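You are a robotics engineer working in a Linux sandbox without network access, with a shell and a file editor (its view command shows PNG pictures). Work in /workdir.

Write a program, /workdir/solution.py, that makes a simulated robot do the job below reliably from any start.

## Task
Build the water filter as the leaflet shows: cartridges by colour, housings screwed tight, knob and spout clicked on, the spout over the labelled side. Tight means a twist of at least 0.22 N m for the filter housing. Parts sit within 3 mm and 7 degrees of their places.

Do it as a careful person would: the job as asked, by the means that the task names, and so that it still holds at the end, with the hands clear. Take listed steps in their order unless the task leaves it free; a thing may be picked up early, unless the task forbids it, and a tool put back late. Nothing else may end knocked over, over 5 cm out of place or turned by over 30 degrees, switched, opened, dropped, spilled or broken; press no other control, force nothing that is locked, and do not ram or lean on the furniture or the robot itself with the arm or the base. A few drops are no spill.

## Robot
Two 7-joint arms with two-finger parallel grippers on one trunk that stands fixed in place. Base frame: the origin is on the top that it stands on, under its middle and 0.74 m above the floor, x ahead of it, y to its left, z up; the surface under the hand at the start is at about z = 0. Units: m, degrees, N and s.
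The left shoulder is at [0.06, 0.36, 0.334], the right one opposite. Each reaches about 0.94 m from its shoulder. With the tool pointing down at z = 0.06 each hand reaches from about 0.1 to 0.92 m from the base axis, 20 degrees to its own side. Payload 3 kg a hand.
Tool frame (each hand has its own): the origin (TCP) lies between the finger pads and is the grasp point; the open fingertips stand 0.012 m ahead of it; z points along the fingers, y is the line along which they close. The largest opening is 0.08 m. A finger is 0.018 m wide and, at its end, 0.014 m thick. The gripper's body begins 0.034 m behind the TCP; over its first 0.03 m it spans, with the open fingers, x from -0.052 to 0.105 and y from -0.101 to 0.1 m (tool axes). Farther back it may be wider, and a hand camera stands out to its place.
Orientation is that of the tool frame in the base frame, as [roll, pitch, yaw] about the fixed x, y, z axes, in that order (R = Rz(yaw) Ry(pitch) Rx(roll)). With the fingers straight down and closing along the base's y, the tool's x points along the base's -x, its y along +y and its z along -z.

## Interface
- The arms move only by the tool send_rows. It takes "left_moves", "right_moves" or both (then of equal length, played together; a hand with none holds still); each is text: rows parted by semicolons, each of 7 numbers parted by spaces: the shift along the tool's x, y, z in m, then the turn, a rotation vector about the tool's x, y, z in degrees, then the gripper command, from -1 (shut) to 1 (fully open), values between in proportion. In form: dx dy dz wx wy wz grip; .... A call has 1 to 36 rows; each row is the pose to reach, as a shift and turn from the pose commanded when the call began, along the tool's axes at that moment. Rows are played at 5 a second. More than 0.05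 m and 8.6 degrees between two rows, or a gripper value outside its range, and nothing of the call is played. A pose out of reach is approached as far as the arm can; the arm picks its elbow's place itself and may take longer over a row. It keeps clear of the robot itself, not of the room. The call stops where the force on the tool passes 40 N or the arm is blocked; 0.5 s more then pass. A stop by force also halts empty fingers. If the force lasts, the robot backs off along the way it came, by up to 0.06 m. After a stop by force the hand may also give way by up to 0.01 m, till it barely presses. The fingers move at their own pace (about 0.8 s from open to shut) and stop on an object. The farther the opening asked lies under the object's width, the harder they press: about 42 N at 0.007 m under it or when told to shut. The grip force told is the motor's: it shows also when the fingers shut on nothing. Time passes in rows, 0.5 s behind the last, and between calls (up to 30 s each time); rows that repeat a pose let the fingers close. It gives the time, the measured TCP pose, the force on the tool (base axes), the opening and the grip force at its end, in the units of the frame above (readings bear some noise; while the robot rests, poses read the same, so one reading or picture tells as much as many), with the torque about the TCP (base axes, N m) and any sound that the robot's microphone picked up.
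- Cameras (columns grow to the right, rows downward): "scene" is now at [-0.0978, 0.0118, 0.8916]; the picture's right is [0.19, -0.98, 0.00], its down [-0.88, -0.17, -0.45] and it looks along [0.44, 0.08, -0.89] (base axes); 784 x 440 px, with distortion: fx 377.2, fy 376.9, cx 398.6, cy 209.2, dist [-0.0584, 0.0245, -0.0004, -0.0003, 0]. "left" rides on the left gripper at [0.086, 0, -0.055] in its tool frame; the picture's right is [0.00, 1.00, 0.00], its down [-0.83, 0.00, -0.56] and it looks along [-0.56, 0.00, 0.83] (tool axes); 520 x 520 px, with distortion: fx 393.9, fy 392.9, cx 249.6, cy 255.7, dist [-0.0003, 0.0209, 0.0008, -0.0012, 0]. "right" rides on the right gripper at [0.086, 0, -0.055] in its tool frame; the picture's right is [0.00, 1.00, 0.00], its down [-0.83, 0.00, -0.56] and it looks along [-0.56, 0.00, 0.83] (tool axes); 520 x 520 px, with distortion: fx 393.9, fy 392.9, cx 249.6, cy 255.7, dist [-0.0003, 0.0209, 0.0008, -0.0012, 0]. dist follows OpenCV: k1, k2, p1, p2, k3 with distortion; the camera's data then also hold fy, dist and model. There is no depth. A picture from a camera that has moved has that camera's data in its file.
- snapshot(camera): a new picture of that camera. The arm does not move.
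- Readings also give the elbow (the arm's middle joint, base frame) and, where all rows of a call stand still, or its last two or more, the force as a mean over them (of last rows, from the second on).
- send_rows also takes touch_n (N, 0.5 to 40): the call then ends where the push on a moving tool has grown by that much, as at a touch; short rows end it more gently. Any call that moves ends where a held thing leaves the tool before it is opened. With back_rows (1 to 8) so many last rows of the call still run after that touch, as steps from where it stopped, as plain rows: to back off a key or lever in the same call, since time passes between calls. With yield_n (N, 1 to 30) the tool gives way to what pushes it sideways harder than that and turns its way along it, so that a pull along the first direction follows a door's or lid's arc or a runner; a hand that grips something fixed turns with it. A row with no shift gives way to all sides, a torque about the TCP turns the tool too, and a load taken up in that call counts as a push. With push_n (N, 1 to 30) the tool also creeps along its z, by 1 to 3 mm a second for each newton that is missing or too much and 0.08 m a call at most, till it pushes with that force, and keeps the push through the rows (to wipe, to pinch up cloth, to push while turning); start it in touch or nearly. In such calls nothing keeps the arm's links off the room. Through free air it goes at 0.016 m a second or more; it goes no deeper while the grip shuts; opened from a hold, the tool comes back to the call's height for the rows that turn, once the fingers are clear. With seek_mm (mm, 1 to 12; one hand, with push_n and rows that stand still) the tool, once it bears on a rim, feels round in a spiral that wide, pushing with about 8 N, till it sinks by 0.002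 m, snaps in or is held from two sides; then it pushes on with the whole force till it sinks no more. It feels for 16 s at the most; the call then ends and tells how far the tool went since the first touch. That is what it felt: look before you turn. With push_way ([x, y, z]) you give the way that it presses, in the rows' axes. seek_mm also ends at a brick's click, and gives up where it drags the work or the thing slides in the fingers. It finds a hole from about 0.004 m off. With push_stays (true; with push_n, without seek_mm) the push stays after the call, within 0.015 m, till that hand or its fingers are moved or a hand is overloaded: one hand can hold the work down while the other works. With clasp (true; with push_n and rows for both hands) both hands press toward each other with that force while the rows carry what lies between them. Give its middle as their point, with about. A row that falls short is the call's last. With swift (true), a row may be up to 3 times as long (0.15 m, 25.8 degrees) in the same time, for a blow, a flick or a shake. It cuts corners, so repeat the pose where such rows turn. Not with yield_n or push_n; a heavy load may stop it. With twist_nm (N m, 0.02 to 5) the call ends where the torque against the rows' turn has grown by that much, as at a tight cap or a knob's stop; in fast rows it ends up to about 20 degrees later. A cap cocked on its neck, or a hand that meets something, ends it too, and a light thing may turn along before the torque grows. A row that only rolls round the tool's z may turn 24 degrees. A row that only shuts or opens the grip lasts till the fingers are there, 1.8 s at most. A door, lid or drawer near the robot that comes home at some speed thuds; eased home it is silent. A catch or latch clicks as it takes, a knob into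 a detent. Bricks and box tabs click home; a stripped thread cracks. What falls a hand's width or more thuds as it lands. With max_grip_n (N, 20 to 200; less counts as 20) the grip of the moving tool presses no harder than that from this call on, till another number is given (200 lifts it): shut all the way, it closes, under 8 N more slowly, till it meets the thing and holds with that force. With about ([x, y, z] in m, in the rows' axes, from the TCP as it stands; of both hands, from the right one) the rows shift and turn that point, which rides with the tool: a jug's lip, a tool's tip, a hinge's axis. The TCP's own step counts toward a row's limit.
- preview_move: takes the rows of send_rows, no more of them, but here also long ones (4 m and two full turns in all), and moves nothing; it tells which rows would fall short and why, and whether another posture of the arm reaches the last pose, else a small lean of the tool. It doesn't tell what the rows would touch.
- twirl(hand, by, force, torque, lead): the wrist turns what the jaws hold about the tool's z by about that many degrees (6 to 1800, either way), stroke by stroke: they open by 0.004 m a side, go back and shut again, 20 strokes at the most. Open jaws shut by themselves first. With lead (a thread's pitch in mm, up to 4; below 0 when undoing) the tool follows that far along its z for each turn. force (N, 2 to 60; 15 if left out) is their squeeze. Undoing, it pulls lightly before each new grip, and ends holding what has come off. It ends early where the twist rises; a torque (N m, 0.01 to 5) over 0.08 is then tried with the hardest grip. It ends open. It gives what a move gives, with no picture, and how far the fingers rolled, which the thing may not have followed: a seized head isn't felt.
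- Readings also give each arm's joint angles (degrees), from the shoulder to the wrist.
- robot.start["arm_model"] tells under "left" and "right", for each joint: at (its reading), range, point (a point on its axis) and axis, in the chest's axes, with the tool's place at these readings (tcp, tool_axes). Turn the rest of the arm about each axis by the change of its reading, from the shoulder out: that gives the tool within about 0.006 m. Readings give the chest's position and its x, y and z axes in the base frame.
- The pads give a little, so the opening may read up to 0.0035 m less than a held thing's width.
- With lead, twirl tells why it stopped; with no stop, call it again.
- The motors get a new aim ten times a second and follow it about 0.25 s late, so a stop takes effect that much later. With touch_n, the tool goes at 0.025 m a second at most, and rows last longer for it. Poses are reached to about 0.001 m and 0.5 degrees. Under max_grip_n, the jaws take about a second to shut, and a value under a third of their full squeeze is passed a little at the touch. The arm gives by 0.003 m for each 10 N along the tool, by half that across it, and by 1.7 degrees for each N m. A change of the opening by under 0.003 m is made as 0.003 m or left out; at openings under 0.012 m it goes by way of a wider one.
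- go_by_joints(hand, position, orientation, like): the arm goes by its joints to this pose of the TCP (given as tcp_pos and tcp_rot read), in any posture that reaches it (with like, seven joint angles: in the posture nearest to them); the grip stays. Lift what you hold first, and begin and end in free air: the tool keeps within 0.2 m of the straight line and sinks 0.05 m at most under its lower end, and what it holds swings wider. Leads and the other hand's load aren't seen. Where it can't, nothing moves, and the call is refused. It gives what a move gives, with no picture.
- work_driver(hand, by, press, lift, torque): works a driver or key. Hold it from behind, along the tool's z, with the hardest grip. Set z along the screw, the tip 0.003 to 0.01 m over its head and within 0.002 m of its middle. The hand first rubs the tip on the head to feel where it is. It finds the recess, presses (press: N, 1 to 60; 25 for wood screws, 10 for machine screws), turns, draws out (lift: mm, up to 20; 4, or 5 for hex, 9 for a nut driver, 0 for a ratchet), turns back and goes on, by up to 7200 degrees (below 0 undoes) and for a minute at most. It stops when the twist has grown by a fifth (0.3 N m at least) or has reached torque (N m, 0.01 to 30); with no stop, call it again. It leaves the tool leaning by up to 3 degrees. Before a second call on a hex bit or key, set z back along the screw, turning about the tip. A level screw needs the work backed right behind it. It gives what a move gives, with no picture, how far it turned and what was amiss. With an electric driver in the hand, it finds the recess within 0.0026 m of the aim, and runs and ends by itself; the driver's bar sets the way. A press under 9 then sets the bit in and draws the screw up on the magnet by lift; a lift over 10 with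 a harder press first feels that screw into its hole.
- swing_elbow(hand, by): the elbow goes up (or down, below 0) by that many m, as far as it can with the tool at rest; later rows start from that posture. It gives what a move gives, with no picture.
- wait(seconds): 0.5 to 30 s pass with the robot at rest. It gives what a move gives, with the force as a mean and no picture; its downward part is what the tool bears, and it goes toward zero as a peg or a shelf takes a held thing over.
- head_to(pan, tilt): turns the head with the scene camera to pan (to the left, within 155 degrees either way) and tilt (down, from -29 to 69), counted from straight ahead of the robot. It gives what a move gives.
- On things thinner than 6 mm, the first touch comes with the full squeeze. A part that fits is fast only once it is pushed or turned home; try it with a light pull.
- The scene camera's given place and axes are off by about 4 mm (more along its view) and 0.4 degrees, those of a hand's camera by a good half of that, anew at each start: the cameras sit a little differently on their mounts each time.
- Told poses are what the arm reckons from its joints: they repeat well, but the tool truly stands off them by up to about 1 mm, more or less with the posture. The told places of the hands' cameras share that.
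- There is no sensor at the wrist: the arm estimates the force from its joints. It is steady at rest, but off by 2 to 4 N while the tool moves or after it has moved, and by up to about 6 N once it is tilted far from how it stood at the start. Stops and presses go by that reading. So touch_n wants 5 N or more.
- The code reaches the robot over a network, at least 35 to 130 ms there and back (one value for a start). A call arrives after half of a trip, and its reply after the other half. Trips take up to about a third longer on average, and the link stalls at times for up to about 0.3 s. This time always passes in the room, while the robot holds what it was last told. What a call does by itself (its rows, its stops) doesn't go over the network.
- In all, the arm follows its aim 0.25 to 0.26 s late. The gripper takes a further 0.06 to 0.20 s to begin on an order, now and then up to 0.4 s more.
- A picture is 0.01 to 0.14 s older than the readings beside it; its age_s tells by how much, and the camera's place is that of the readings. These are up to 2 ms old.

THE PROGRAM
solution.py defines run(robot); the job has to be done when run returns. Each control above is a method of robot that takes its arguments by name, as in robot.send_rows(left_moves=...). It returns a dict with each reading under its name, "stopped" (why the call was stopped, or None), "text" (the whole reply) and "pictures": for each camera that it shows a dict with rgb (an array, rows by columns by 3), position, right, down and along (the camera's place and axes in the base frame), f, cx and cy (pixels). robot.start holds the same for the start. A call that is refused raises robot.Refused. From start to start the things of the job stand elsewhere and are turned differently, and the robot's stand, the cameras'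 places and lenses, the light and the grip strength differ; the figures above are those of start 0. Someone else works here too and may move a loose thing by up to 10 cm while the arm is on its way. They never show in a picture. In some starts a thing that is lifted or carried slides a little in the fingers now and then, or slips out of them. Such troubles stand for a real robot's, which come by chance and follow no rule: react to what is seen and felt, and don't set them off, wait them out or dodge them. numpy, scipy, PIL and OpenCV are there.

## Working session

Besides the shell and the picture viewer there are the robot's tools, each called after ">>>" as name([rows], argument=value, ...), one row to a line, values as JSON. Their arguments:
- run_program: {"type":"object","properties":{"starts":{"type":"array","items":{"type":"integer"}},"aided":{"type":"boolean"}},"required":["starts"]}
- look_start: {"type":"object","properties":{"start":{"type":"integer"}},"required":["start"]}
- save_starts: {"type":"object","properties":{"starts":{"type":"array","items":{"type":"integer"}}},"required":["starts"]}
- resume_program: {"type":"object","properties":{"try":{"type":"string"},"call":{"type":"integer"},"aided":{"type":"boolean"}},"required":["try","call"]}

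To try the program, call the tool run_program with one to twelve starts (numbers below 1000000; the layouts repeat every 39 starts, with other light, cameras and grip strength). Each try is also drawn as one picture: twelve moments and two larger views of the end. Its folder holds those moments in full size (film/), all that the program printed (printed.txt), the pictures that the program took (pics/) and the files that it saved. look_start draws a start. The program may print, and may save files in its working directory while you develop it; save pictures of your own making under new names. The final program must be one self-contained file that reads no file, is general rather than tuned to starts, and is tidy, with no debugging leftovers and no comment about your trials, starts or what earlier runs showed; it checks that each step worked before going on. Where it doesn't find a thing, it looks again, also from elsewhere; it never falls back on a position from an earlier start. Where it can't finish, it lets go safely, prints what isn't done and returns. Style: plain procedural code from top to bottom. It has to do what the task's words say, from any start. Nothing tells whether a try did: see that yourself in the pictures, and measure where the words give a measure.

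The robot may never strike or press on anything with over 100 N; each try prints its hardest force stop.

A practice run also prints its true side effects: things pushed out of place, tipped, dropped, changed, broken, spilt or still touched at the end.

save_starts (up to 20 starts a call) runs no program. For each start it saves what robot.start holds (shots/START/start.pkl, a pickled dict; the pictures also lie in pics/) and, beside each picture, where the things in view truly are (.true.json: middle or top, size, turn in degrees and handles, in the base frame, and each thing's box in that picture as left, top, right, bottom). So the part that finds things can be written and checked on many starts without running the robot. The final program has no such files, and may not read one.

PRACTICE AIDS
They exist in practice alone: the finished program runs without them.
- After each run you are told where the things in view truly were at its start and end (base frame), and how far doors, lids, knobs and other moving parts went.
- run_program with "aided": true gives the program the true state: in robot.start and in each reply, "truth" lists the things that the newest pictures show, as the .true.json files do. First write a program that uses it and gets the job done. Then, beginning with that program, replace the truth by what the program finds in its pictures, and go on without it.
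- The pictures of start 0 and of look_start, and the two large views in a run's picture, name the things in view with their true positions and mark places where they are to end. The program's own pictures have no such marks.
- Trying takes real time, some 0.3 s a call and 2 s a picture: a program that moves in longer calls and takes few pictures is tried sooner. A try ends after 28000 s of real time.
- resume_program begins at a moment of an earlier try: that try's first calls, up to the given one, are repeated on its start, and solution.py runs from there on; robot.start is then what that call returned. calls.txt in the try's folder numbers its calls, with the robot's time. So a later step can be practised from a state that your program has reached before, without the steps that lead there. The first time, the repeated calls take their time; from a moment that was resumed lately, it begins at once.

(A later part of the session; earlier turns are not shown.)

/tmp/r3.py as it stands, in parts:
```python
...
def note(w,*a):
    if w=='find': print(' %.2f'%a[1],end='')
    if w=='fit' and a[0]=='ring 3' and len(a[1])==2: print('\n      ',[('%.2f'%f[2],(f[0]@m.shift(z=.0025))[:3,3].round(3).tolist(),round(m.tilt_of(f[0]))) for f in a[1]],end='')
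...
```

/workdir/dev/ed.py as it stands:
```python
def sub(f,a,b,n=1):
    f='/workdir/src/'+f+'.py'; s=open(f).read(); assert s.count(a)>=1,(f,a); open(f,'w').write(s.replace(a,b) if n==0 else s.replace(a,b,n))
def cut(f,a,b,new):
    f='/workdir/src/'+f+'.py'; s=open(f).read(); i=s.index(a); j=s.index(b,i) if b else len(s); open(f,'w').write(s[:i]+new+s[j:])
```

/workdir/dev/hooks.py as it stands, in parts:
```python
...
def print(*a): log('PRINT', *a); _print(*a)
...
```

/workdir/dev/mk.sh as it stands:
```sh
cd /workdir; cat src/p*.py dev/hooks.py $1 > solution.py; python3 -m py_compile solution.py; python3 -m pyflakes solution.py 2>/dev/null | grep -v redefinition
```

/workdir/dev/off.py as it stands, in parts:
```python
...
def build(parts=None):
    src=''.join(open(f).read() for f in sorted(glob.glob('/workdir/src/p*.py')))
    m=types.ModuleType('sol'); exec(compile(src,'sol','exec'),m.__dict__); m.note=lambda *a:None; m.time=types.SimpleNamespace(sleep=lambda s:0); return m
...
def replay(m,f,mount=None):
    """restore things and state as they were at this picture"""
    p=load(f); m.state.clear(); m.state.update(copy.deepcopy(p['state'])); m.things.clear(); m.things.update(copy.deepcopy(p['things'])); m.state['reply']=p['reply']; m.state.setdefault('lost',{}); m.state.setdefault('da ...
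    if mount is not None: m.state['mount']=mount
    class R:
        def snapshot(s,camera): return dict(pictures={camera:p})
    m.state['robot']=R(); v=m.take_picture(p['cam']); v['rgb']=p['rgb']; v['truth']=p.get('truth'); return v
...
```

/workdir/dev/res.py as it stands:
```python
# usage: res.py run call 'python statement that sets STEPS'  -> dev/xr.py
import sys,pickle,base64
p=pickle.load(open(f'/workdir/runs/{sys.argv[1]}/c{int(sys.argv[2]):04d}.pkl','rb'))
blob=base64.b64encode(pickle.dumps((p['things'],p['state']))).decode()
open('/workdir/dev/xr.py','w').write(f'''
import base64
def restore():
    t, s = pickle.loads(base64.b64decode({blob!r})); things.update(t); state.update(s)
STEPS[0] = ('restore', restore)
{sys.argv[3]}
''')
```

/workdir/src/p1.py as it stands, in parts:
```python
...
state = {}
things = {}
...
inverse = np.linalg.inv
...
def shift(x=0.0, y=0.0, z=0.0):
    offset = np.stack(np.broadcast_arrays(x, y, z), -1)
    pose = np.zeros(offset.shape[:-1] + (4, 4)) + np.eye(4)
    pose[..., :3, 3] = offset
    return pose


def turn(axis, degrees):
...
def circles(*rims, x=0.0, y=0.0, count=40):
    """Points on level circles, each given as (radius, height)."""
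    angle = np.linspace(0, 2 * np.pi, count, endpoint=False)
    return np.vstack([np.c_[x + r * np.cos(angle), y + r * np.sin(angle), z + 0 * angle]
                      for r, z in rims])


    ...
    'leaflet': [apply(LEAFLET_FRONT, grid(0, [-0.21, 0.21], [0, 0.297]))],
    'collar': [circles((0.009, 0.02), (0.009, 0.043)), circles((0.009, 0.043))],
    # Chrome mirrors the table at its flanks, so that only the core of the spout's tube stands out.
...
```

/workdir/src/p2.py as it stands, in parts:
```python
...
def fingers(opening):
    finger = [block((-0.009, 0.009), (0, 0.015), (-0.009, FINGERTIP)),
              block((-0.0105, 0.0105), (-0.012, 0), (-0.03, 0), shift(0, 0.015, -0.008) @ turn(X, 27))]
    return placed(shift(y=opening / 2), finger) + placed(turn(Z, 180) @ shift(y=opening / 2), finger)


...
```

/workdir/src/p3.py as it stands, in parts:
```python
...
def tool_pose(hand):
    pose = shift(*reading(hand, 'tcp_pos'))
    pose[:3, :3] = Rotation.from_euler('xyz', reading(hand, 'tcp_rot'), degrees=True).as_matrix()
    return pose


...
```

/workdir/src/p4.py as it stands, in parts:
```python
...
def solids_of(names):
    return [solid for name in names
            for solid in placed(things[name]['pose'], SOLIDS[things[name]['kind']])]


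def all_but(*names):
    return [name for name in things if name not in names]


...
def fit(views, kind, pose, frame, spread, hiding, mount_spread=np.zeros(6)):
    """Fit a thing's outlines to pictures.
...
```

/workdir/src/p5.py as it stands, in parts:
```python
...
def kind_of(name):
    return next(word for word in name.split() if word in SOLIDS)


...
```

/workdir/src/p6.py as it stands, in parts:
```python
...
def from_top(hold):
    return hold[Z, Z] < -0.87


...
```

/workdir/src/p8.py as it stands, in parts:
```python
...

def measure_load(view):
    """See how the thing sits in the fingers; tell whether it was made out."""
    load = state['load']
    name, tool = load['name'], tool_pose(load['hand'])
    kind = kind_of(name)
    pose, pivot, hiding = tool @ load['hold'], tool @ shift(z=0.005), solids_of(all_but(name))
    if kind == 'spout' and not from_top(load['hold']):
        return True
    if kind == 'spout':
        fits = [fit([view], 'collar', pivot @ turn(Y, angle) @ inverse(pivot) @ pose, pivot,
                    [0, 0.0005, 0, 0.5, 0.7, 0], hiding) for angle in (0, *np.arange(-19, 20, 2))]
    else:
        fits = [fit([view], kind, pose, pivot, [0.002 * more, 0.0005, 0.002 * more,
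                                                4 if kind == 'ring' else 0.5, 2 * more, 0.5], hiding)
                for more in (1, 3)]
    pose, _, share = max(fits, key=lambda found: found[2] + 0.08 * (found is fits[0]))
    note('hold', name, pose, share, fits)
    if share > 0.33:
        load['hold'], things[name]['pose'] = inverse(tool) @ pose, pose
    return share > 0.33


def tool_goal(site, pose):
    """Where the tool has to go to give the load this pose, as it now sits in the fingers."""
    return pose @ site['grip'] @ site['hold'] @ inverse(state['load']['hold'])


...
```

```bash
cd /workdir && cat > /tmp/e8.py <<'E'
import sys; sys.path.insert(0,'/workdir/dev')
from ed import *
sub('p1',"""    'collar': [circles((0.009, 0.02), (0.009, 0.043)), circles((0.009, 0.043))],""","""    'collar': [circles((0.00883, 0.02), (0.00883, 0.043)), circles((0.00883, 0.043))],""")
cut('p8',"def measure_load(view):","def tool_goal",'''def preferred(fits):
    """The first of these fits, unless another is clearly better."""
    return max(fits, key=lambda found: found[2] + 0.08 * (found is fits[0]))


def fit_held_spout(view, pose, pivot, hiding):
    """Fit the spout's collar: its place in the picture tells the swing, its size a slide in the fingers."""
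    def fitted(start, angle, slid):
        start = pivot @ turn(Y, angle) @ shift(z=slid) @ inverse(pivot) @ start
        return fit([view], 'collar', start, pivot, [0, 0.0005, 0, 0.5, 0.7, 0], hiding)

    swung = preferred([fitted(pose, angle, 0) for angle in (0, *np.arange(-19, 20, 2))])
    return preferred([swung] + [fitted(swung[0], -320 * slid, slid) for slid in np.arange(0.005, 0.018, 0.002)])


def measure_load(view):
    """See how the thing sits in the fingers; tell whether it was made out."""
    load = state['load']
    name, tool = load['name'], tool_pose(load['hand'])
    kind = kind_of(name)
    pose, pivot, hiding = tool @ load['hold'], tool @ shift(z=0.005), solids_of(all_but(name))
    if kind == 'spout' and not from_top(load['hold']):
        return True
    if kind == 'spout':
        pose, _, share = fit_held_spout(view, pose, pivot, hiding)
    else:
        spreads = ([0.002 * more, 0.0005, 0.002 * more, 4 if kind == 'ring' else 0.5, 2 * more, 0.5]
                   for more in (1, 3))
        pose, _, share = preferred([fit([view], kind, pose, pivot, spread, hiding) for spread in spreads])
    note('hold', name, pose, share, [(pose, 0, share)] * 2)
    if share > 0.33:
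        load['hold'], things[name]['pose'] = inverse(tool) @ pose, pose
    return share > 0.33


''')
E
python3 /tmp/e8.py; cat > /tmp/s2.py <<'E'
import sys,re,os,time; sys.path.insert(0,'/workdir/dev')
from off import *
m=build(); cases=pickle.load(open('/tmp/spout_cases.pkl','rb'))
def err(v,pose,tool):
    t=[t for t in v['truth'] if 'spout' in t['name']][0]
    e=(pose@m.shift(.033,0,.0825))[:3,3]-t['centre']; return (1000*e@tool[:3,:3]).round(1)
P=m.preferred; last={}
def pr(f): last['f']=[x[2] for x in f]; return P(f)
m.preferred=pr
k=int(sys.argv[1])
for p in cases[k::2]:
    v=replay(m,p); load=m.state['load']
    if not load or not m.from_top(load['hold']) or v['camera']!=load['hand'] or not any('spout' in t['name'] for t in v['truth'] or []): continue
    tool=m.tool_pose(load['hand']); h=load['hold'].copy(); ok=m.measure_load(v); e=err(v,tool@load['hold'],tool)
    gain=max(last['f'][1:])-last['f'][0]
    print(p[14:-4],ok,e,'gain %.2f'%gain,np.round(last['f'],2) if gain>0.02 or abs(e[2])>5 else '')
E
(OMP_NUM_THREADS=1 python3 /tmp/s2.py 0 > /tmp/s2a.txt &  OMP_NUM_THREADS=1 python3 /tmp/s2.py 1 > /tmp/s2b.txt; wait); cat /tmp/s2[ab].txt | sort | awk 'NF>0' | grep "\] gain.*\[\|False"; cat /tmp/s2[ab].txt | wc -l
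```

```text
030_start113/c0453 True [0.7 0.9 2.8] gain 0.04 [0.64 0.68 0.62 0.6  0.57 0.52 0.52 0.45]
030_start113/c0456 True [0.7 0.7 2.8] gain 0.03 [0.6  0.63 0.57 0.55 0.54 0.46 0.51 0.52]
037_start1/c0091 False [-1.2  0.5  1.5] gain 0.00 
037_start1/c0099 False [-0.8  0.4  1.1] gain 0.00 
037_start1/c0107 False [-0.4  0.6  0.5] gain 0.00 
037_start7/c0123 True [-18.5  -1.1   7.2] gain -0.00 [0.71 0.68 0.67 0.7  0.7  0.66 0.61 0.65]
037_start7/c0131 True [ 9.7 -0.1 -6.7] gain -0.07 [0.98 0.91 0.91 0.84 0.81 0.83 0.79 0.8 ]
037_start7/c0134 True [-14.5  -0.9   5.8] gain -0.19 [0.89 0.7  0.65 0.67 0.67 0.66 0.6  0.61]
037_start7/c0147 True [-29.   -0.9   8.4] gain -0.04 [0.84 0.8  0.74 0.75 0.67 0.61 0.64 0.55]
038_start9/c0087 True [1.5 1.5 5.2] gain 0.05 [0.49 0.5  0.51 0.51 0.49 0.52 0.47 0.54]
038_start9/c0103 True [ 0.1 -3.5  7.8] gain -0.03 [0.59 0.56 0.52 0.53 0.54 0.56 0.51 0.47]
038_start9/c0119 True [-1.1 -7.5  9.9] gain 0.04 [0.48 0.52 0.51 0.49 0.48 0.52 0.52 0.5 ]
038_start9/c0170 True [ 0.8 -1.2  4.6] gain 0.08 [0.69 0.77 0.63 0.56 0.49 0.45 0.45 0.43]
038_start9/c0173 True [ 0.2 -1.   3.7] gain 0.11 [0.64 0.75 0.61 0.55 0.55 0.53 0.54 0.56]
039_start9/c0088 True [-1.1 -0.5  6.1] gain 0.09 [0.6  0.69 0.63 0.58 0.53 0.55 0.5  0.52]
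040_start12/c0123 True [0.5 0.5 3.1] gain 0.05 [0.61 0.66 0.58 0.59 0.58 0.51 0.51 0.53]
040_start22/c0156 True [ 0.5 -0.9  6.9] gain -0.04 [0.54 0.49 0.48 0.48 0.45 0.49 0.5  0.48]
040_start22/c0208 True [ 1.3 -0.5 -0.1] gain 0.03 [0.66 0.69 0.62 0.56 0.54 0.53 0.49 0.45]
041_start210/c0544 True [0.7 1.7 1.4] gain 0.04 [0.69 0.73 0.64 0.6  0.56 0.5  0.51 0.43]
041_start215/c0461 True [1.3 0.6 2.8] gain 0.02 [0.72 0.74 0.65 0.61 0.54 0.48 0.48 0.41]
041_start215/c0464 True [1.5 0.3 2.6] gain 0.02 [0.6  0.62 0.57 0.54 0.51 0.51 0.55 0.52]
047_start249/c0615 True [ 2.6 -0.   0.2] gain 0.43 [0.45 0.46 0.56 0.72 0.86 0.88 0.77 0.63]
047_start249/c0618 True [2.4 0.1 0.4] gain 0.34 [0.33 0.38 0.43 0.52 0.64 0.67 0.62 0.57]
047_start249/c0627 True [ 3.5  0.2 -1.2] gain 0.39 [0.44 0.51 0.62 0.73 0.83 0.82 0.74 0.69]
047_start249/c0630 True [ 2.6 -0.7  0.7] gain 0.30 [0.32 0.37 0.45 0.53 0.6  0.62 0.61 0.55]
047_start249/c0639 True [3.1 0.2 0.8] gain 0.47 [0.37 0.39 0.48 0.64 0.76 0.85 0.74 0.67]
125
```

```bash
cd /workdir && cat > /tmp/e9.py <<'E'
import sys; sys.path.insert(0,'/workdir/dev')
from ed import *
sub('p8',"""    return preferred([swung] + [fitted(swung[0], -320 * slid, slid) for slid in np.arange(0.005, 0.018, 0.002)])
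""","""    slides = [fitted(swung[0], -320 * slid, slid) for slid in np.arange(0.007, 0.018, 0.002)]
    return preferred([swung, *slides])
""")
E
python3 /tmp/e9.py; awk 'length>110{print FILENAME": "FNR}' src/*.py; python3 dev/res.py 047_start247 114 "STEPS[1:] = [('survey', survey), STEPS[3]]" && sh dev/mk.sh dev/xr.py
```

```text
(no output)
```

>>> resume_program(try="047_start247", call=114, aided=true)

```text
start 247: the program ran to its end; ended at 445 s after 110 calls; force stops 0; side effects: none; picture: runs/048_start247/film.png
truly, at the start (base frame, m): filter base middle [0.193, 0.046, 0.032], turned -106.0 degrees; sealing ring middle [0.428, 0.187, 0.023], turned -87.0 degrees; sediment cartridge middle [0.3, 0.308, 0.056], turned 86.0 degrees; sealing ring middle [0.432, 0.1, 0.023], turned -87.0 degrees; carbon cartridge middle [0.273, 0.458, 0.056], turned 1.0 degrees; sealing ring middle [0.436, 0.013, 0.023], turned -87.0 degrees; mineral cartridge middle [0.344, 0.195, 0.056], turned -32.0 degrees; filter housing middle [0.184, -0.229, 0.028], turned 140.0 degrees; filter housing middle [0.293, -0.255, 0.028], turned 80.0 degrees; filter housing middle [0.42, -0.242, 0.028], turned -41.0 degrees; valve knob middle [0.538, 0.23, 0.01], turned 76.0 degrees; filter spout middle [0.451, -0.084, 0.095], turned 3.0 degrees; filter leaflet middle [0.615, -0.046, 0.133], turned -90.0 degrees; ribbed parts board middle [0.433, 0.077, 0.016], turned -87.0 degrees
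truly, at the end (base frame, m): filter base middle [0.193, 0.046, 0.032], turned -106.0 degrees; sealing ring middle [0.229, 0.175, 0.04], turned -77.0 degrees; sediment cartridge middle [0.3, 0.308, 0.056], turned 86.0 degrees; sealing ring middle [0.207, 0.094, 0.04], turned -45.0 degrees; carbon cartridge middle [0.273, 0.458, 0.056], turned 1.0 degrees; sealing ring middle [0.182, 0.013, 0.04], turned 144.0 degrees; mineral cartridge middle [0.344, 0.195, 0.056], turned -32.0 degrees; filter housing middle [0.184, -0.229, 0.028], turned 140.0 degrees; filter housing middle [0.293, -0.255, 0.028], turned 80.0 degrees; filter housing middle [0.42, -0.242, 0.028], turned -41.0 degrees; valve knob middle [0.538, 0.23, 0.01], turned 76.0 degrees; filter spout middle [0.451, -0.084, 0.095], turned 3.0 degrees; lid middle [0.64, -0.74, 0.283], turned -90.0 degrees
The filter is built.
calls 110 time 445.4 cpu 87
```

```bash
cd /workdir && grep "SITE\|PRINT\| grip \| hold \|touch \|seek \|survey\|>>\|peek\|seat\|down\|fit ring 3" runs/048_start247/log.txt | cut -c1-230; python3 dev/res.py 045_start234 256 "STEPS[1:] = [('survey', survey), STEPS[4]]" && sh dev/mk.sh dev/xr.py
```

```text
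15 t218 fit ring 3 | 0.26 err[7.0 16.1 -25.5] yaw 0.0/74.0 tilt 0.0/76 | 0.33 err[5.5 17.4 -29.8] yaw 0.2/74.0 tilt 4.5/76
15 t218 fit ring 3 | 0.26 err[7.0 16.1 -25.5] yaw 0.0/74.0 tilt 0.0/76
15 t218 fit ring 3 | 0.71 err[0.4 -2.1 -1.2] yaw 164.8/74.0 tilt 77.4/76 | 0.77 err[0.6 -1.8 -0.7] yaw 163.8/74.0 tilt 76.6/76
15 t218 fit ring 3 | 0.71 err[0.4 -2.1 -1.2] yaw 164.8/74.0 tilt 77.4/76
15 t218 fit ring 3 | 0.65 err[0.9 -1.5 0.4] yaw 166.3/74.0 tilt 77.9/76 | 0.78 err[0.7 -1.8 -0.3] yaw 163.7/74.0 tilt 76.7/76
15 t218 fit ring 3 | 0.78 err[0.7 -1.8 -0.3] yaw 163.7/74.0 tilt 76.7/76
15 t218 fit ring 3 | 0.64 err[0.1 -2.7 -2.1] yaw 166.8/74.0 tilt 78.2/76 | 0.71 err[0.4 -2.6 -2.1] yaw 166.0/74.0 tilt 79.6/76
15 t218 fit ring 3 | 0.64 err[0.1 -2.7 -2.1] yaw 166.8/74.0 tilt 78.2/76
15 t218 survey [] [('ring 3', [0.158, 0.096, 0.027], 77)]
16 t249 SITE right ring 3 cost 0.40 SHOVE  aside[-93.1 27.2 0.0] daring [0.158  0.0955 0.0271] [  66.   -2.    6.  132.   19.   62. -134.] 0.0 0.0
20 t255 fit ring 3 | 0.96 err[1.1 0.8 -0.3] yaw 164.4/74.0 tilt 76.7/76 | 0.97 err[0.7 0.7 -1.0] yaw 164.5/74.0 tilt 76.4/76
20 t255 fit ring 3 | 0.96 err[1.1 0.8 -0.3] yaw 164.4/74.0 tilt 76.7/76
23 t259 fit ring 3 | 0.77 err[5.4 0.5 -0.3] yaw 164.4/74.0 tilt 76.7/76 | 0.77 err[5.7 1.1 -0.5] yaw 163.8/74.0 tilt 77.2/76
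23 t259 fit ring 3 | 0.77 err[5.4 0.5 -0.3] yaw 164.4/74.0 tilt 76.7/76
25 t263 down [-0.3 -0.2 3.0] z 0.0738 F [0.7, 0.4, 2.6] M [0.13, -0.03, 0.02] gap 0.0 0.0
28 t265 peek ([0.155, 0.096, 0.026], 77) [0.1661 0.0983 0.0629] z 0.0629 F [1.7, -0.2, 3.5] M [0.18, 0.14, 0.03] gap 0.0 0.4 [  65.   22.    8.  134.   23.   38. -143.]
30 t270 peek ([0.154, 0.094, 0.028], 76) [0.0726 0.1249 0.0608] z 0.0608 F [2.3, 0.0, 2.0] M [0.09, 0.12, -0.06] gap 0.0 0.2 [  72.   23.   12.  133.   25.   34. -134.]
48 t302 fit ring 3 | 0.29 err[0.9 13.0 -25.5] yaw 0.0/71.0 tilt 0.0/76 | 0.29 err[3.8 12.5 -30.2] yaw 0.1/71.0 tilt 5.4/76
48 t302 fit ring 3 | 0.29 err[0.9 13.0 -25.5] yaw 0.0/71.0 tilt 0.0/76
48 t302 fit ring 3 | 0.78 err[0.4 -1.4 -1.0] yaw 162.3/71.0 tilt 76.1/76 | 0.80 err[0.3 -1.6 -1.3] yaw 163.2/71.0 tilt 76.5/76
48 t302 fit ring 3 | 0.78 err[0.4 -1.4 -1.0] yaw 162.3/71.0 tilt 76.1/76
48 t302 fit ring 3 | 0.78 err[0.4 -1.8 -0.7] yaw 163.3/71.0 tilt 77.5/76 | 0.80 err[0.3 -1.7 -1.2] yaw 163.3/71.0 tilt 76.5/76
48 t302 fit ring 3 | 0.78 err[0.4 -1.8 -0.7] yaw 163.3/71.0 tilt 77.5/76
48 t302 fit ring 3 | 0.78 err[0.3 -1.5 -1.0] yaw 163.3/71.0 tilt 75.6/76 | 0.80 err[0.4 -1.6 -1.1] yaw 163.2/71.0 tilt 76.5/76
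48 t302 fit ring 3 | 0.78 err[0.3 -1.5 -1.0] yaw 163.3/71.0 tilt 75.6/76
48 t302 survey [] [('ring 3', [0.157, 0.092, 0.026], 76)]
49 t332 SITE right ring 3 cost 0.38 SHOVE  aside[-92.4 29.5 0.0] daring [0.1567 0.0919 0.0264] [  65.   -2.    7.  133.   19.   62. -134.] 0.0 0.0
53 t339 fit ring 3 | 0.93 err[4.6 1.6 -1.0] yaw 164.0/71.0 tilt 76.1/76 | 0.96 err[4.1 0.9 -3.1] yaw 164.3/71.0 tilt 76.9/76
53 t339 fit ring 3 | 0.93 err[4.6 1.6 -1.0] yaw 164.0/71.0 tilt 76.1/76
56 t343 fit ring 3 | 0.82 err[4.2 0.1 -1.0] yaw 164.1/71.0 tilt 76.1/76 | 0.80 err[5.1 1.1 -1.8] yaw 163.7/71.0 tilt 77.9/76
56 t343 fit ring 3 | 0.82 err[4.2 0.1 -1.0] yaw 164.1/71.0 tilt 76.1/76
58 t347 down [0.2 -0.1 2.8] z 0.0728 F [0.6, -0.2, 2.1] M [0.01, 0.07, -0.04] gap 0.0 16.9
61 t349 peek ([0.154, 0.093, 0.025], 77) [0.1637 0.0926 0.0628] z 0.0628 F [1.0, -1.1, 4.1] M [0.08, 0.21, -0.07] gap 0.0 17.5 [  63.   21.   10.  135.   22.   37. -143.]
63 t354 peek ([0.122, 0.103, 0.003], 180) [0.0711 0.121  0.06  ] z 0.0600 F [2.6, -0.9, 0.3] M [0.2, 0.44, -0.05] gap 0.0 17.1 [  69.   23.   16.  134.   23.   33. -133.]
81 t388 fit ring 3 | 0.67 err[0.2 -1.8 -0.5] yaw 0.0/85.0 tilt 0.0/180 | 0.70 err[-0.6 -1.8 -0.8] yaw -0.4/85.0 tilt 3.4/180
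81 t388 fit ring 3 | 0.67 err[0.2 -1.8 -0.5] yaw 0.0/85.0 tilt 0.0/180
81 t388 fit ring 3 | 0.71 err[-0.6 -2.1 -2.5] yaw -43.6/85.0 tilt 0.4/180 | 0.73 err[-0.8 -2.2 -3.0] yaw -43.5/85.0 tilt 1.1/180
81 t388 fit ring 3 | 0.71 err[-0.6 -2.1 -2.5] yaw -43.6/85.0 tilt 0.4/180
81 t388 fit ring 3 | 0.73 err[-0.7 -2.2 -2.5] yaw -58.5/85.0 tilt 0.4/180 | 0.69 err[-0.8 -2.1 -1.7] yaw -58.7/85.0 tilt 2.4/180
81 t388 fit ring 3 | 0.73 err[-0.7 -2.2 -2.5] yaw -58.5/85.0 tilt 0.4/180
81 t388 fit ring 3 | 0.72 err[-0.8 -2.3 -2.4] yaw -118.0/85.0 tilt 0.5/180 | 0.73 err[-1.0 -2.4 -3.0] yaw -118.7/85.0 tilt 0.6/180
81 t388 fit ring 3 | 0.72 err[-0.8 -2.3 -2.4] yaw -118.0/85.0 tilt 0.5/180
81 t388 survey [] [('ring 3', [0.122, 0.101, 0.0], 0)]
82 t402 SITE right ring 3 cost 1.25 lean 0    [0.1222 0.1012 0.    ] [ 50.  -1.  33. 137.   1.  44.  82.] 0.0 0.0
86 t411 fit ring 3 | 0.92 err[0.8 -1.1 -0.5] yaw 0.0/85.0 tilt 0.0/180 | 0.95 err[0.6 -1.0 0.6] yaw -1.6/85.0 tilt 2.2/180
86 t411 fit ring 3 | 0.92 err[0.8 -1.1 -0.5] yaw 0.0/85.0 tilt 0.0/180
89 t415 fit ring 3 | 0.91 err[0.8 -1.1 -0.5] yaw 0.0/85.0 tilt 0.0/180 | 0.91 err[0.7 -1.0 -0.3] yaw 0.3/85.0 tilt 0.1/180
89 t415 fit ring 3 | 0.91 err[0.8 -1.1 -0.5] yaw 0.0/85.0 tilt 0.0/180
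91 t419 down [-0.1 -0.0 2.7] z 0.0157 F [2.9, -0.2, 0.6] M [0.16, 0.25, 0.1] gap 0.014 0.2
93 t422 grip right ring 3 z 0.0128 F [1.8, -0.3, 3.0] M [0.09, 0.17, 0.09] gap 0.0052 17.1
94 t424 SITE right ring 3 cost 0.37 lean 0    [0.1823 0.0112 0.037 ] [ 65. -17.  10. 154.   4.  43.  13.] 0.0 0.0
97 t429 hold ring 3 0.91 0.91 err[1.1 -0.6 -0.2] yaw -121.4/143.0 tilt 1.2/179 change [ 0.4 -0.2 -0.2  1.  -0.4 -0. ]
100 t433 hold ring 3 0.93 0.93 err[1.4 -0.9 -0.5] yaw -120.8/143.0 tilt 0.7/180 change [ 0.1 -0.4  0.2  0.1 -0.2 -0. ]
106 t439 SITE right ring 3 cost 0.27 lean 0    [0.1849 0.012  0.037 ] [ 68. -18.   4. 155.   2.  44.  11.] 0.0 0.0
108 t441 seat ring 3 tilted 0.68 flat 0.97 err[1.3 -2.0 3.3] yaw -61.0/144.0 tilt 8.6/180
110 t445 PRINT The filter is built.
```

>>> resume_program(try="045_start234", call=256, aided=true)

```text
start 234: the program ran to its end; ended at 879 s after 149 calls; force stops 0; side effects: none; picture: runs/049_start234/film.png
truly, at the start (base frame, m): filter base middle [0.235, 0.089, 0.032], turned -90.0 degrees; sealing ring middle [0.405, 0.164, 0.023], turned -92.0 degrees; sediment cartridge middle [0.229, 0.328, 0.056], turned 25.0 degrees; sealing ring middle [0.402, 0.077, 0.023], turned -92.0 degrees; carbon cartridge middle [0.504, 0.51, 0.056], turned -62.0 degrees; sealing ring middle [0.399, -0.01, 0.023], turned -92.0 degrees; mineral cartridge middle [0.318, 0.302, 0.056], turned -173.0 degrees; filter housing middle [0.206, -0.163, 0.028], turned -161.0 degrees; filter housing middle [0.224, -0.274, 0.028], turned -3.0 degrees; filter housing middle [0.386, -0.236, 0.028], turned 41.0 degrees; valve knob middle [0.333, 0.248, 0.01], turned 173.0 degrees; filter spout middle [0.405, -0.108, 0.095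], turned -2.0 degrees; filter leaflet middle [0.589, 0.115, 0.133], turned -89.0 degrees
truly, at the end (base frame, m): filter base middle [0.234, 0.088, 0.032], turned -90.0 degrees; sealing ring middle [0.234, 0.138, 0.04], turned -59.0 degrees; sediment cartridge middle [0.235, 0.224, 0.093], turned -45.0 degrees; sealing ring middle [0.234, 0.223, 0.04], turned -78.0 degrees; carbon cartridge middle [0.645, 0.301, 0.021], turned -152.0 degrees; sealing ring middle [0.234, 0.052, 0.04], turned -92.0 degrees; mineral cartridge middle [0.234, 0.054, 0.093], turned 127.0 degrees; filter housing middle [0.206, -0.163, 0.028], turned -161.0 degrees; filter housing middle [0.224, -0.274, 0.028], turned -3.0 degrees; filter housing middle [0.386, -0.236, 0.028], turned 41.0 degrees; valve knob middle [0.333, 0.248, 0.01], turned 173.0 degrees; filter spout middle [0.405, -0.108, 0.095], turned -2.0 degrees; lid middle [0.64, -0.69, 0.283], turned -90.0 degrees
Trouble: no hand can take the part
Trouble: no hand can take the part
Trouble: no hand can take the part
Trouble: no hand can take the part
Trouble: no hand can take the part
Trouble: no hand can take the part
Trouble: no hand can take the part
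Not done: cartridge 1
calls 149 time 879.1 cpu 227
```

```bash
cd /workdir; grep "SITE\|PRINT\| grip \| hold \|touch \|seek \|survey\|>>\|peek\|seat\|down" runs/049_start234/log.txt | cut -c1-230; diff -rq src src_bak9; ls runs | tail -4
```

```text
15 t464 survey [] [('black cartridge', [0.666, 0.286, 0.018], 90)]
16 t487 SITE left black cartridge cost 0.48 SHOVE  aside[-87.9 130.1 0.0] daring [0.6659 0.2857 0.0185] [   2.    9.  -13.  127.   54.   56. -121.] 0.0 0.0
20 t495 SITE left black cartridge cost 0.74 SHOVE  aside[21.7 -30.0 0.0] daring [0.6642 0.2889 0.0279] [ -62.   12.   53.  128.   14.   46. -103.] 0.0 0.0
22 t498 PRINT Trouble: no hand can take the part
38 t527 survey [] [('black cartridge', [0.668, 0.287, 0.018], 90)]
39 t549 SITE left black cartridge cost 0.65 SHOVE  aside[-90.8 128.1 0.0] daring [0.6676 0.287  0.0185] [ -17.    9.    7.  126.   51.   54. -120.] 0.0 0.0
43 t557 SITE left black cartridge cost 0.82 SHOVE  aside[21.5 -30.1 0.0] daring [0.6642 0.2897 0.0285] [ -62.   12.   54.  128.   14.   47. -103.] 0.0 0.0
46 t562 SITE left black cartridge cost 1.47 SHOVE  aside[20.6 -30.7 0.0] daring [0.6657 0.286  0.0219] [ -62.   14.   54.  127.   12.   48. -103.] 0.0 0.0
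52 t569 down [-0.1 -0.2 3.0] z 0.0420 F [0.7, 1.3, 0.7] M [0.01, -0.05, 0.06] gap 0.0 22.1
55 t572 peek ([0.645, 0.301, 0.021], 90) [0.6189 0.3682 0.0389] z 0.0389 F [0.5, 1.1, -0.3] M [0.03, -0.05, 0.09] gap 0.0 21.9 [-40.  39.  34. 123.  -2.  26. -95.]
73 t603 survey [] [('black cartridge', [0.683, 0.259, 0.026], 94)]
73 t603 PRINT Trouble: no hand can take the part
88 t649 survey [] [('black cartridge', [0.703, 0.273, 0.018], 90)]
88 t649 PRINT Trouble: no hand can take the part
103 t702 survey [] [('black cartridge', [0.634, 0.239, 0.018], 90)]
103 t702 PRINT Trouble: no hand can take the part
118 t757 survey [] [('black cartridge', [0.7, 0.27, 0.018], 90)]
118 t757 PRINT Trouble: no hand can take the part
133 t801 survey [] [('black cartridge', [0.704, 0.276, 0.018], 90)]
133 t801 PRINT Trouble: no hand can take the part
148 t855 survey [] [('black cartridge', [0.622, 0.238, 0.018], 90)]
148 t855 PRINT Trouble: no hand can take the part
149 t879 PRINT Not done: cartridge 1
Files src/p1.py and src_bak9/p1.py differ
Files src/p4.py and src_bak9/p4.py differ
Files src/p5.py and src_bak9/p5.py differ
Files src/p6.py and src_bak9/p6.py differ
Files src/p8.py and src_bak9/p8.py differ
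047_start250
047_start251
048_start247
049_start234
```

```bash
cd /workdir && ls src dev && wc -l src/*.py && grep -n "def " src/p6.py src/p8.py | head -120
```

```text
dev:
D1.pkl
data.py
e1.py
e10.py
e11.py
e12.py
e13.py
e14.py
e15.py
e16.py
e17.py
e18.py
e19.py
e2.py
e3.py
e4.py
e5.py
e6.py
e7.py
e8.py
e9.py
ed.py
final.py
final_v1.py
final_v2.py
final_v3.py
hooks.py
lib0.py
lint.py
mk.sh
mont.py
o.png
off.py
res.py
t1.py
t10.py
t11.py
t12.py
t13.py
t14.py
t15.py
t16.py
t17.py
t18.py
t19.py
t2.py
t20.py
t21.py
t22.py
t23.py
t24.py
t25.py
t3.py
t30.py
t31.py
t4.py
t5.py
t6.py
t7.py
t8.py
t9.py
truth.py
u1.py
u2.py
u3.py
u4.py
u5.py
u6.py
u7.py
v1.py
v2.py
v3.py
v4.py
v5.py
vis0.py
w1.py
w10.py
w11.py
w12.py
w13.py
w14.py
w15.py
w16.py
w2.py
w3.py
w4.py
w5.py
w6.py
w7.py
w8.py
w9.py
x1.py
x2.py
x3.py
x4.py
x5.py
x6.py
x7.py
x8.py
x9.py
xr.py
yaws.json

src:
p1.py
p2.py
p3.py
p4.py
p5.py
p6.py
p7.py
p8.py
   232 src/p1.py
   110 src/p2.py
   111 src/p3.py
   194 src/p4.py
   345 src/p5.py
   464 src/p6.py
   128 src/p7.py
   612 src/p8.py
  2196 total
src/p6.py:8:def grasp(kind, lean, depth):
src/p6.py:13:def long_holds(kind, depth):
src/p6.py:22:def spout_holds():
src/p6.py:52:def cheapest(sites):
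src/p6.py:56:def first_site(sites):
src/p6.py:60:def from_top(hold):
src/p6.py:64:def riders(*names):
src/p6.py:68:def surroundings(*ignored):
src/p6.py:76:def parked(hand, place):
src/p6.py:83:def ball_gap(centres, radii, other_centres, other_radii):
src/p6.py:89:def arm_room(hand, posture, solids, other_posture, last_link=7):
src/p6.py:104:def strain(hand, posture):
src/p6.py:111:def distrust(hand, tools):
src/p6.py:120:def level_jaws(tools):
src/p6.py:125:def gripper_room(kind, tools, path, solids, finger_solids):
src/p6.py:137:def turning_room(hand, posture, index, way, tools, room, solids, other):
src/p6.py:149:def arm_site(hand, tools, room, solids, rises, enough, aside, screwing=False):
src/p6.py:172:    def step(posture, offset):
src/p6.py:196:def about_thing(site, name, pose, hold):
src/p6.py:202:def best_site(hand, name, pose, hold, screwing=False, turns=np.arange(0, 360, 15), aside=np.zeros(3),
src/p6.py:225:def fitting_site(hand, name, place, hold):
src/p6.py:232:def can_take(name, pose, takers):
src/p6.py:237:def holder_site(hand, hold):
src/p6.py:248:def easiest_posture(hand, tools, solids, other_posture, margin=0.0):
src/p6.py:259:def passing_site(hand, name, place, hold):
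src/p6.py:278:def resting_stances(kind, upright):
src/p6.py:289:def resting_site(hand, name, hold, place, upright):
src/p6.py:322:def picking_site(names, place):
src/p6.py:347:def shoves(name, wiping):
src/p6.py:388:def shoving_site(names, place):
src/p6.py:404:def screwing_site(name):
src/p6.py:413:def route(hand, goal):
src/p6.py:419:    def room(posture):
src/p6.py:430:    def passable(first, second):
src/p6.py:436:    def way_out(posture):
src/p8.py:11:def go_to(site):
src/p8.py:18:def let_go():
src/p8.py:23:def rise(hand):
src/p8.py:35:def come_down(hand, goal, height, tip=np.zeros(3)):
src/p8.py:42:def approach(site):
src/p8.py:69:def shove(site):
src/p8.py:84:def pick(site):
src/p8.py:111:def preferred(fits):
src/p8.py:116:def fit_held_spout(view, pose, pivot, hiding):
src/p8.py:118:    def fitted(start, angle, slid):
src/p8.py:127:def measure_load(view):
src/p8.py:147:def tool_goal(site, pose):
src/p8.py:152:def bring(site, place):
src/p8.py:166:def press(hand, force, rows, **options):
src/p8.py:170:def settle(hand, goal):
src/p8.py:196:def put_down(site):
src/p8.py:219:def pass_over(site):
src/p8.py:247:def click(hand):
src/p8.py:260:def mark_fitted(name, place):
src/p8.py:266:def fit_part(site, place):
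src/p8.py:288:def put_aside(place):
src/p8.py:298:def take(names, place):
src/p8.py:311:def install(names, place):
src/p8.py:337:def high_side(view, name):
src/p8.py:357:def seat_ring(name):
src/p8.py:379:def smooth_ring(site):
src/p8.py:401:def twist(hand, axis, degrees, step, lead=0.0, **options):
src/p8.py:413:def release(hand, opening):
src/p8.py:423:def screw(name):
src/p8.py:437:    def grip_pose(angle):
src/p8.py:472:def aim_spout():
src/p8.py:509:def recover():
src/p8.py:517:def persist(step, *arguments):
src/p8.py:531:def prepare():
src/p8.py:543:def do_ring(neck):
src/p8.py:547:def do_cartridge():
src/p8.py:565:def do_housing(neck):
src/p8.py:569:def do_spout():
src/p8.py:574:def withdraw():
src/p8.py:589:def run(robot):
```

```bash
cd /workdir && sed -n 270,412p src/p6.py
```

```text
        if tool[Z, Z] < 0.1 and cost < np.inf:
            second, more = easiest_posture(taker, [pose @ top @ shift(z=-0.08)], solids, posture)
            more += min(fitting_site(taker, name, place, SPOUT_TOP)['cost'], 3)
            sites.append({'cost': cost + more, 'hand': hand, 'above': posture, 'other': PARKED,
                          'taking': second})
    return first_site([cheapest(sites)])


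def resting_stances(kind, upright):
    """The ways to put a thing down; a knob may be let go slanted, and tips over by itself."""
    if kind == 'knob':
        tipping = shift(z=0.026) @ turn(Y, 22 if upright else 112) @ shift(z=-0.01)
        return np.array([np.eye(4)] * upright + list(turn(Z, np.arange(0, 360, 90)) @ tipping))
    if kind == 'spout':
        ways = [shift(z=0.009) @ turn(X, side) @ shift(z=-0.08) for side in (90, -90)] + [np.eye(4)]
        return turn(Z, np.arange(0, 360, 45))[:, None] @ ways
    return np.eye(4)[None] if upright else turn(Z, np.arange(0, 360, 90)) @ lying(kind)[0]


def resting_site(hand, name, hold, place, upright):
    """A site in free room on the table, upright only where a hand can take the thing on from there."""
    kind = things[name]['kind']
    passed_on = kind == 'spout' and not from_top(hold) and place is not None
    if kind == 'spout' and upright:
        return passing_site(hand, name, place, hold) if passed_on else holder_site(hand, hold)
    table, grips = surroundings(*things), turn(Z, np.array([0, 180])) @ inverse(hold)
    stances = [stance for stance in resting_stances(kind, upright).reshape(-1, 4, 4)
               if gripper_room(kind, stance @ grips, [[0.4, 0, 0]], table, table).max() > 0]
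    goes_on = stances and (upright or passed_on) and place is not None
    holds, onward = (HOLDS[kind][:2], fitting_site) if upright else (HOLDS[kind][1:9], passing_site)
    takers = [(one, way) for way in holds for one in HANDS
              if goes_on and onward(one, name, place, way) is not NO_SITE]
    far, right, left = state['table']
    spots = grid(np.arange(0.2, far - 0.12, 0.03), np.arange(right + 0.1, left - 0.1, 0.03), 0)
    solids = solids_of(all_but(name)) + STAND
    room = np.min([distance(spots + [0, 0, z], solids, 0.1 if upright else 0.2) for z in (0.02, 0.12)], 0)
    goal = (things['base']['pose'] @ (place if goes_on else np.eye(4)))[:3, 3]
    cost = (0.3 * length(spots - goal) + 0.3 * length(spots - middle_of(name)) - 3 * room
            + abs(length(spots - [0.06, -0.36 * MIRROR[hand], 0]) - 0.45))
    cost[room < (0.055 if upright else 0.09)] = np.inf
    for _ in range(10):
        if cost.min() < np.inf:
            spot = spots[cost.argmin()]
            cost[length(spots - spot) < 0.08] = np.inf
            for stance in stances:
                site = best_site(hand, name, shift(*spot) @ stance, hold)
                settled = shift(*spot) if upright else shift(*spot) @ stance
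                if site['cost'] < 2 and (not goes_on or can_take(name, settled, takers)):
                    return site
    return NO_SITE


def picking_site(names, place):
    """Choose one of the things, a hand and a hold: to fit it at once, or else to put it better."""
    for asides in (np.zeros((1, 3)), circles((0.035, 0), (0.07, 0), count=8)):
        picks, best = [], NO_SITE
        for name in sorted(names, key=lambda name: round(tilt_of(things[name]['pose']) / 90)):
            for hold, hand in itertools.product(HOLDS[things[name]['kind']], HANDS):
                if best['cost'] > 1.2 or best['hold'] is hold:
                    site = first_site(best_site(hand, name, things[name]['pose'], hold, aside=aside)
                                      for aside in asides)
                    if site['cost'] < np.inf:
                        picks.append(site)
                        more = fitting_site(hand, name, place, hold)['cost'] + 3 * (1 + hold[Z, Z])
                        whole = dict(site, cost=site['cost'] + more, easy=site['cost'] < 1.6)
                        best = cheapest([best, whole])
            if best.get('easy'):
                return best
        for upright, site in itertools.product((True, False), sorted(picks, key=lambda site: site['cost'])):
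            if upright or (best is NO_SITE and tilt_of(site['pose']) > 45):
                if resting_site(site['hand'], site['name'], site['hold'], place, upright)['cost'] < np.inf:
                    return site
        if best is not NO_SITE:
            return best
    return NO_SITE


def shoves(name, wiping):
    """Sites for the shut fingers to push a thing (a ring from inside), or to wipe it along by its top."""
    pose, kind, middle = things[name]['pose'], kind_of(name), middle_of(name)
    if kind == 'ring' and wiping != (abs(pose[Z, Z]) < 0.94):
        return
    shape, solids = apply(pose, SKINS[kind]), surroundings(name)
    crest = shape[shape[:, Z] > shape[:, Z].max() - 0.002]
    at_start = solids if wiping or kind == 'ring' else surroundings()
    around, rises = solids[1:] + STAND, grid(0, 0, np.linspace(0, 0.18, 7))
    leans = turn(Y, np.array([0, 20, -20, 40, 60]))[:, None] @ turn(X, 180)
    attitudes = turn(Z, np.arange(0, 360, 15))[:, None, None] @ leans
    rolls = kind != 'ring' and tilt_of(pose) > 45
    axis = np.degrees(np.arctan2(pose[Y, Z], pose[X, Z]))
    least = min(distance(shape + [0, 0, 0.003], around).min(), 0) - 0.003
    for yaw in range(0, 360, 90 if rolls else 30):
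        frame = shift(*middle) @ turn(Z, axis + yaw)
        way, lengthwise = frame[:3, X], rolls and yaw % 180 == 0
        behind = 0 if kind == 'ring' else ((middle - shape) @ way).max() + 0.019
        beside = np.array([0, -1, 1]) * (0.03 if rolls and not lengthwise else 0.007)
        starts = frame @ shift(-behind, beside, FINGERTIP + (0.4 * SIZE[kind][0] if lengthwise else 0))
        if wiping:
            top = 0.3 * crest.mean(0) + 0.7 * crest[(crest @ way).argmax()]
            starts = shift(*top[:2], [top[Z] + FINGERTIP + 0.003])
        tools = (starts[:, None, None, None] @ attitudes).reshape(-1, 4, 4)
        room = gripper_room('nothing', tools, rises, at_start, at_start)
        for far in np.arange(0.03, 0.19, 0.03):
            aside = (far + 0.007) * way
            tools, room = tools[room > 0], room[room > 0]
            gaps = distance(shape + far * way + [0, 0, 0.003], around)
            if not len(tools) or gaps.min() < least:
                break
            stretch = [aside - 0.015 * way, aside]
            room = np.minimum(room, gripper_room('nothing', tools, stretch, solids, solids))
            ending = np.minimum(room, gripper_room('nothing', tools, rises + aside, solids, solids))
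            site = cheapest(arm_site(hand, tools, ending, solids, rises, rises[:, Z] > 0.07, aside)
                            for hand in HANDS)
            if site is not NO_SITE:
                site.update(shoved=shift(*far * way) @ pose, room=gaps.mean(), wiping=wiping)
                yield about_thing(site, name, pose, None)


def shoving_site(names, place):
    """A site for moving one of the things to where a hand can take it, or at least to more room."""
    low, roomiest = [name for name in names if kind_of(name) in SIZE and middle_of(name)[Z] < 0.05], []
    for wiping in (False, True):
        sites = sorted((site for name in low for site in shoves(name, wiping)),
                       key=lambda site: 0.03 * site['cost'] + 0.1 * length(site['aside']) - site['room'])
        for site in sites[:12]:
            things[site['name']]['pose'] = site['shoved']
            taken = picking_site([site['name']], place) is not NO_SITE
            things[site['name']]['pose'] = site['pose']
            if taken:
                return site
        roomiest += sites[:1]
    return first_site(roomiest)


def screwing_site(name):
    site = NO_SITE
    for hold in HOLDS['housing'][:3]:
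        if site['cost'] > 1.8:
            site = cheapest([site] + [best_site(hand, name, things[name]['pose'], hold, True, on_base=True)
                                      for hand in HANDS])
    return site
```

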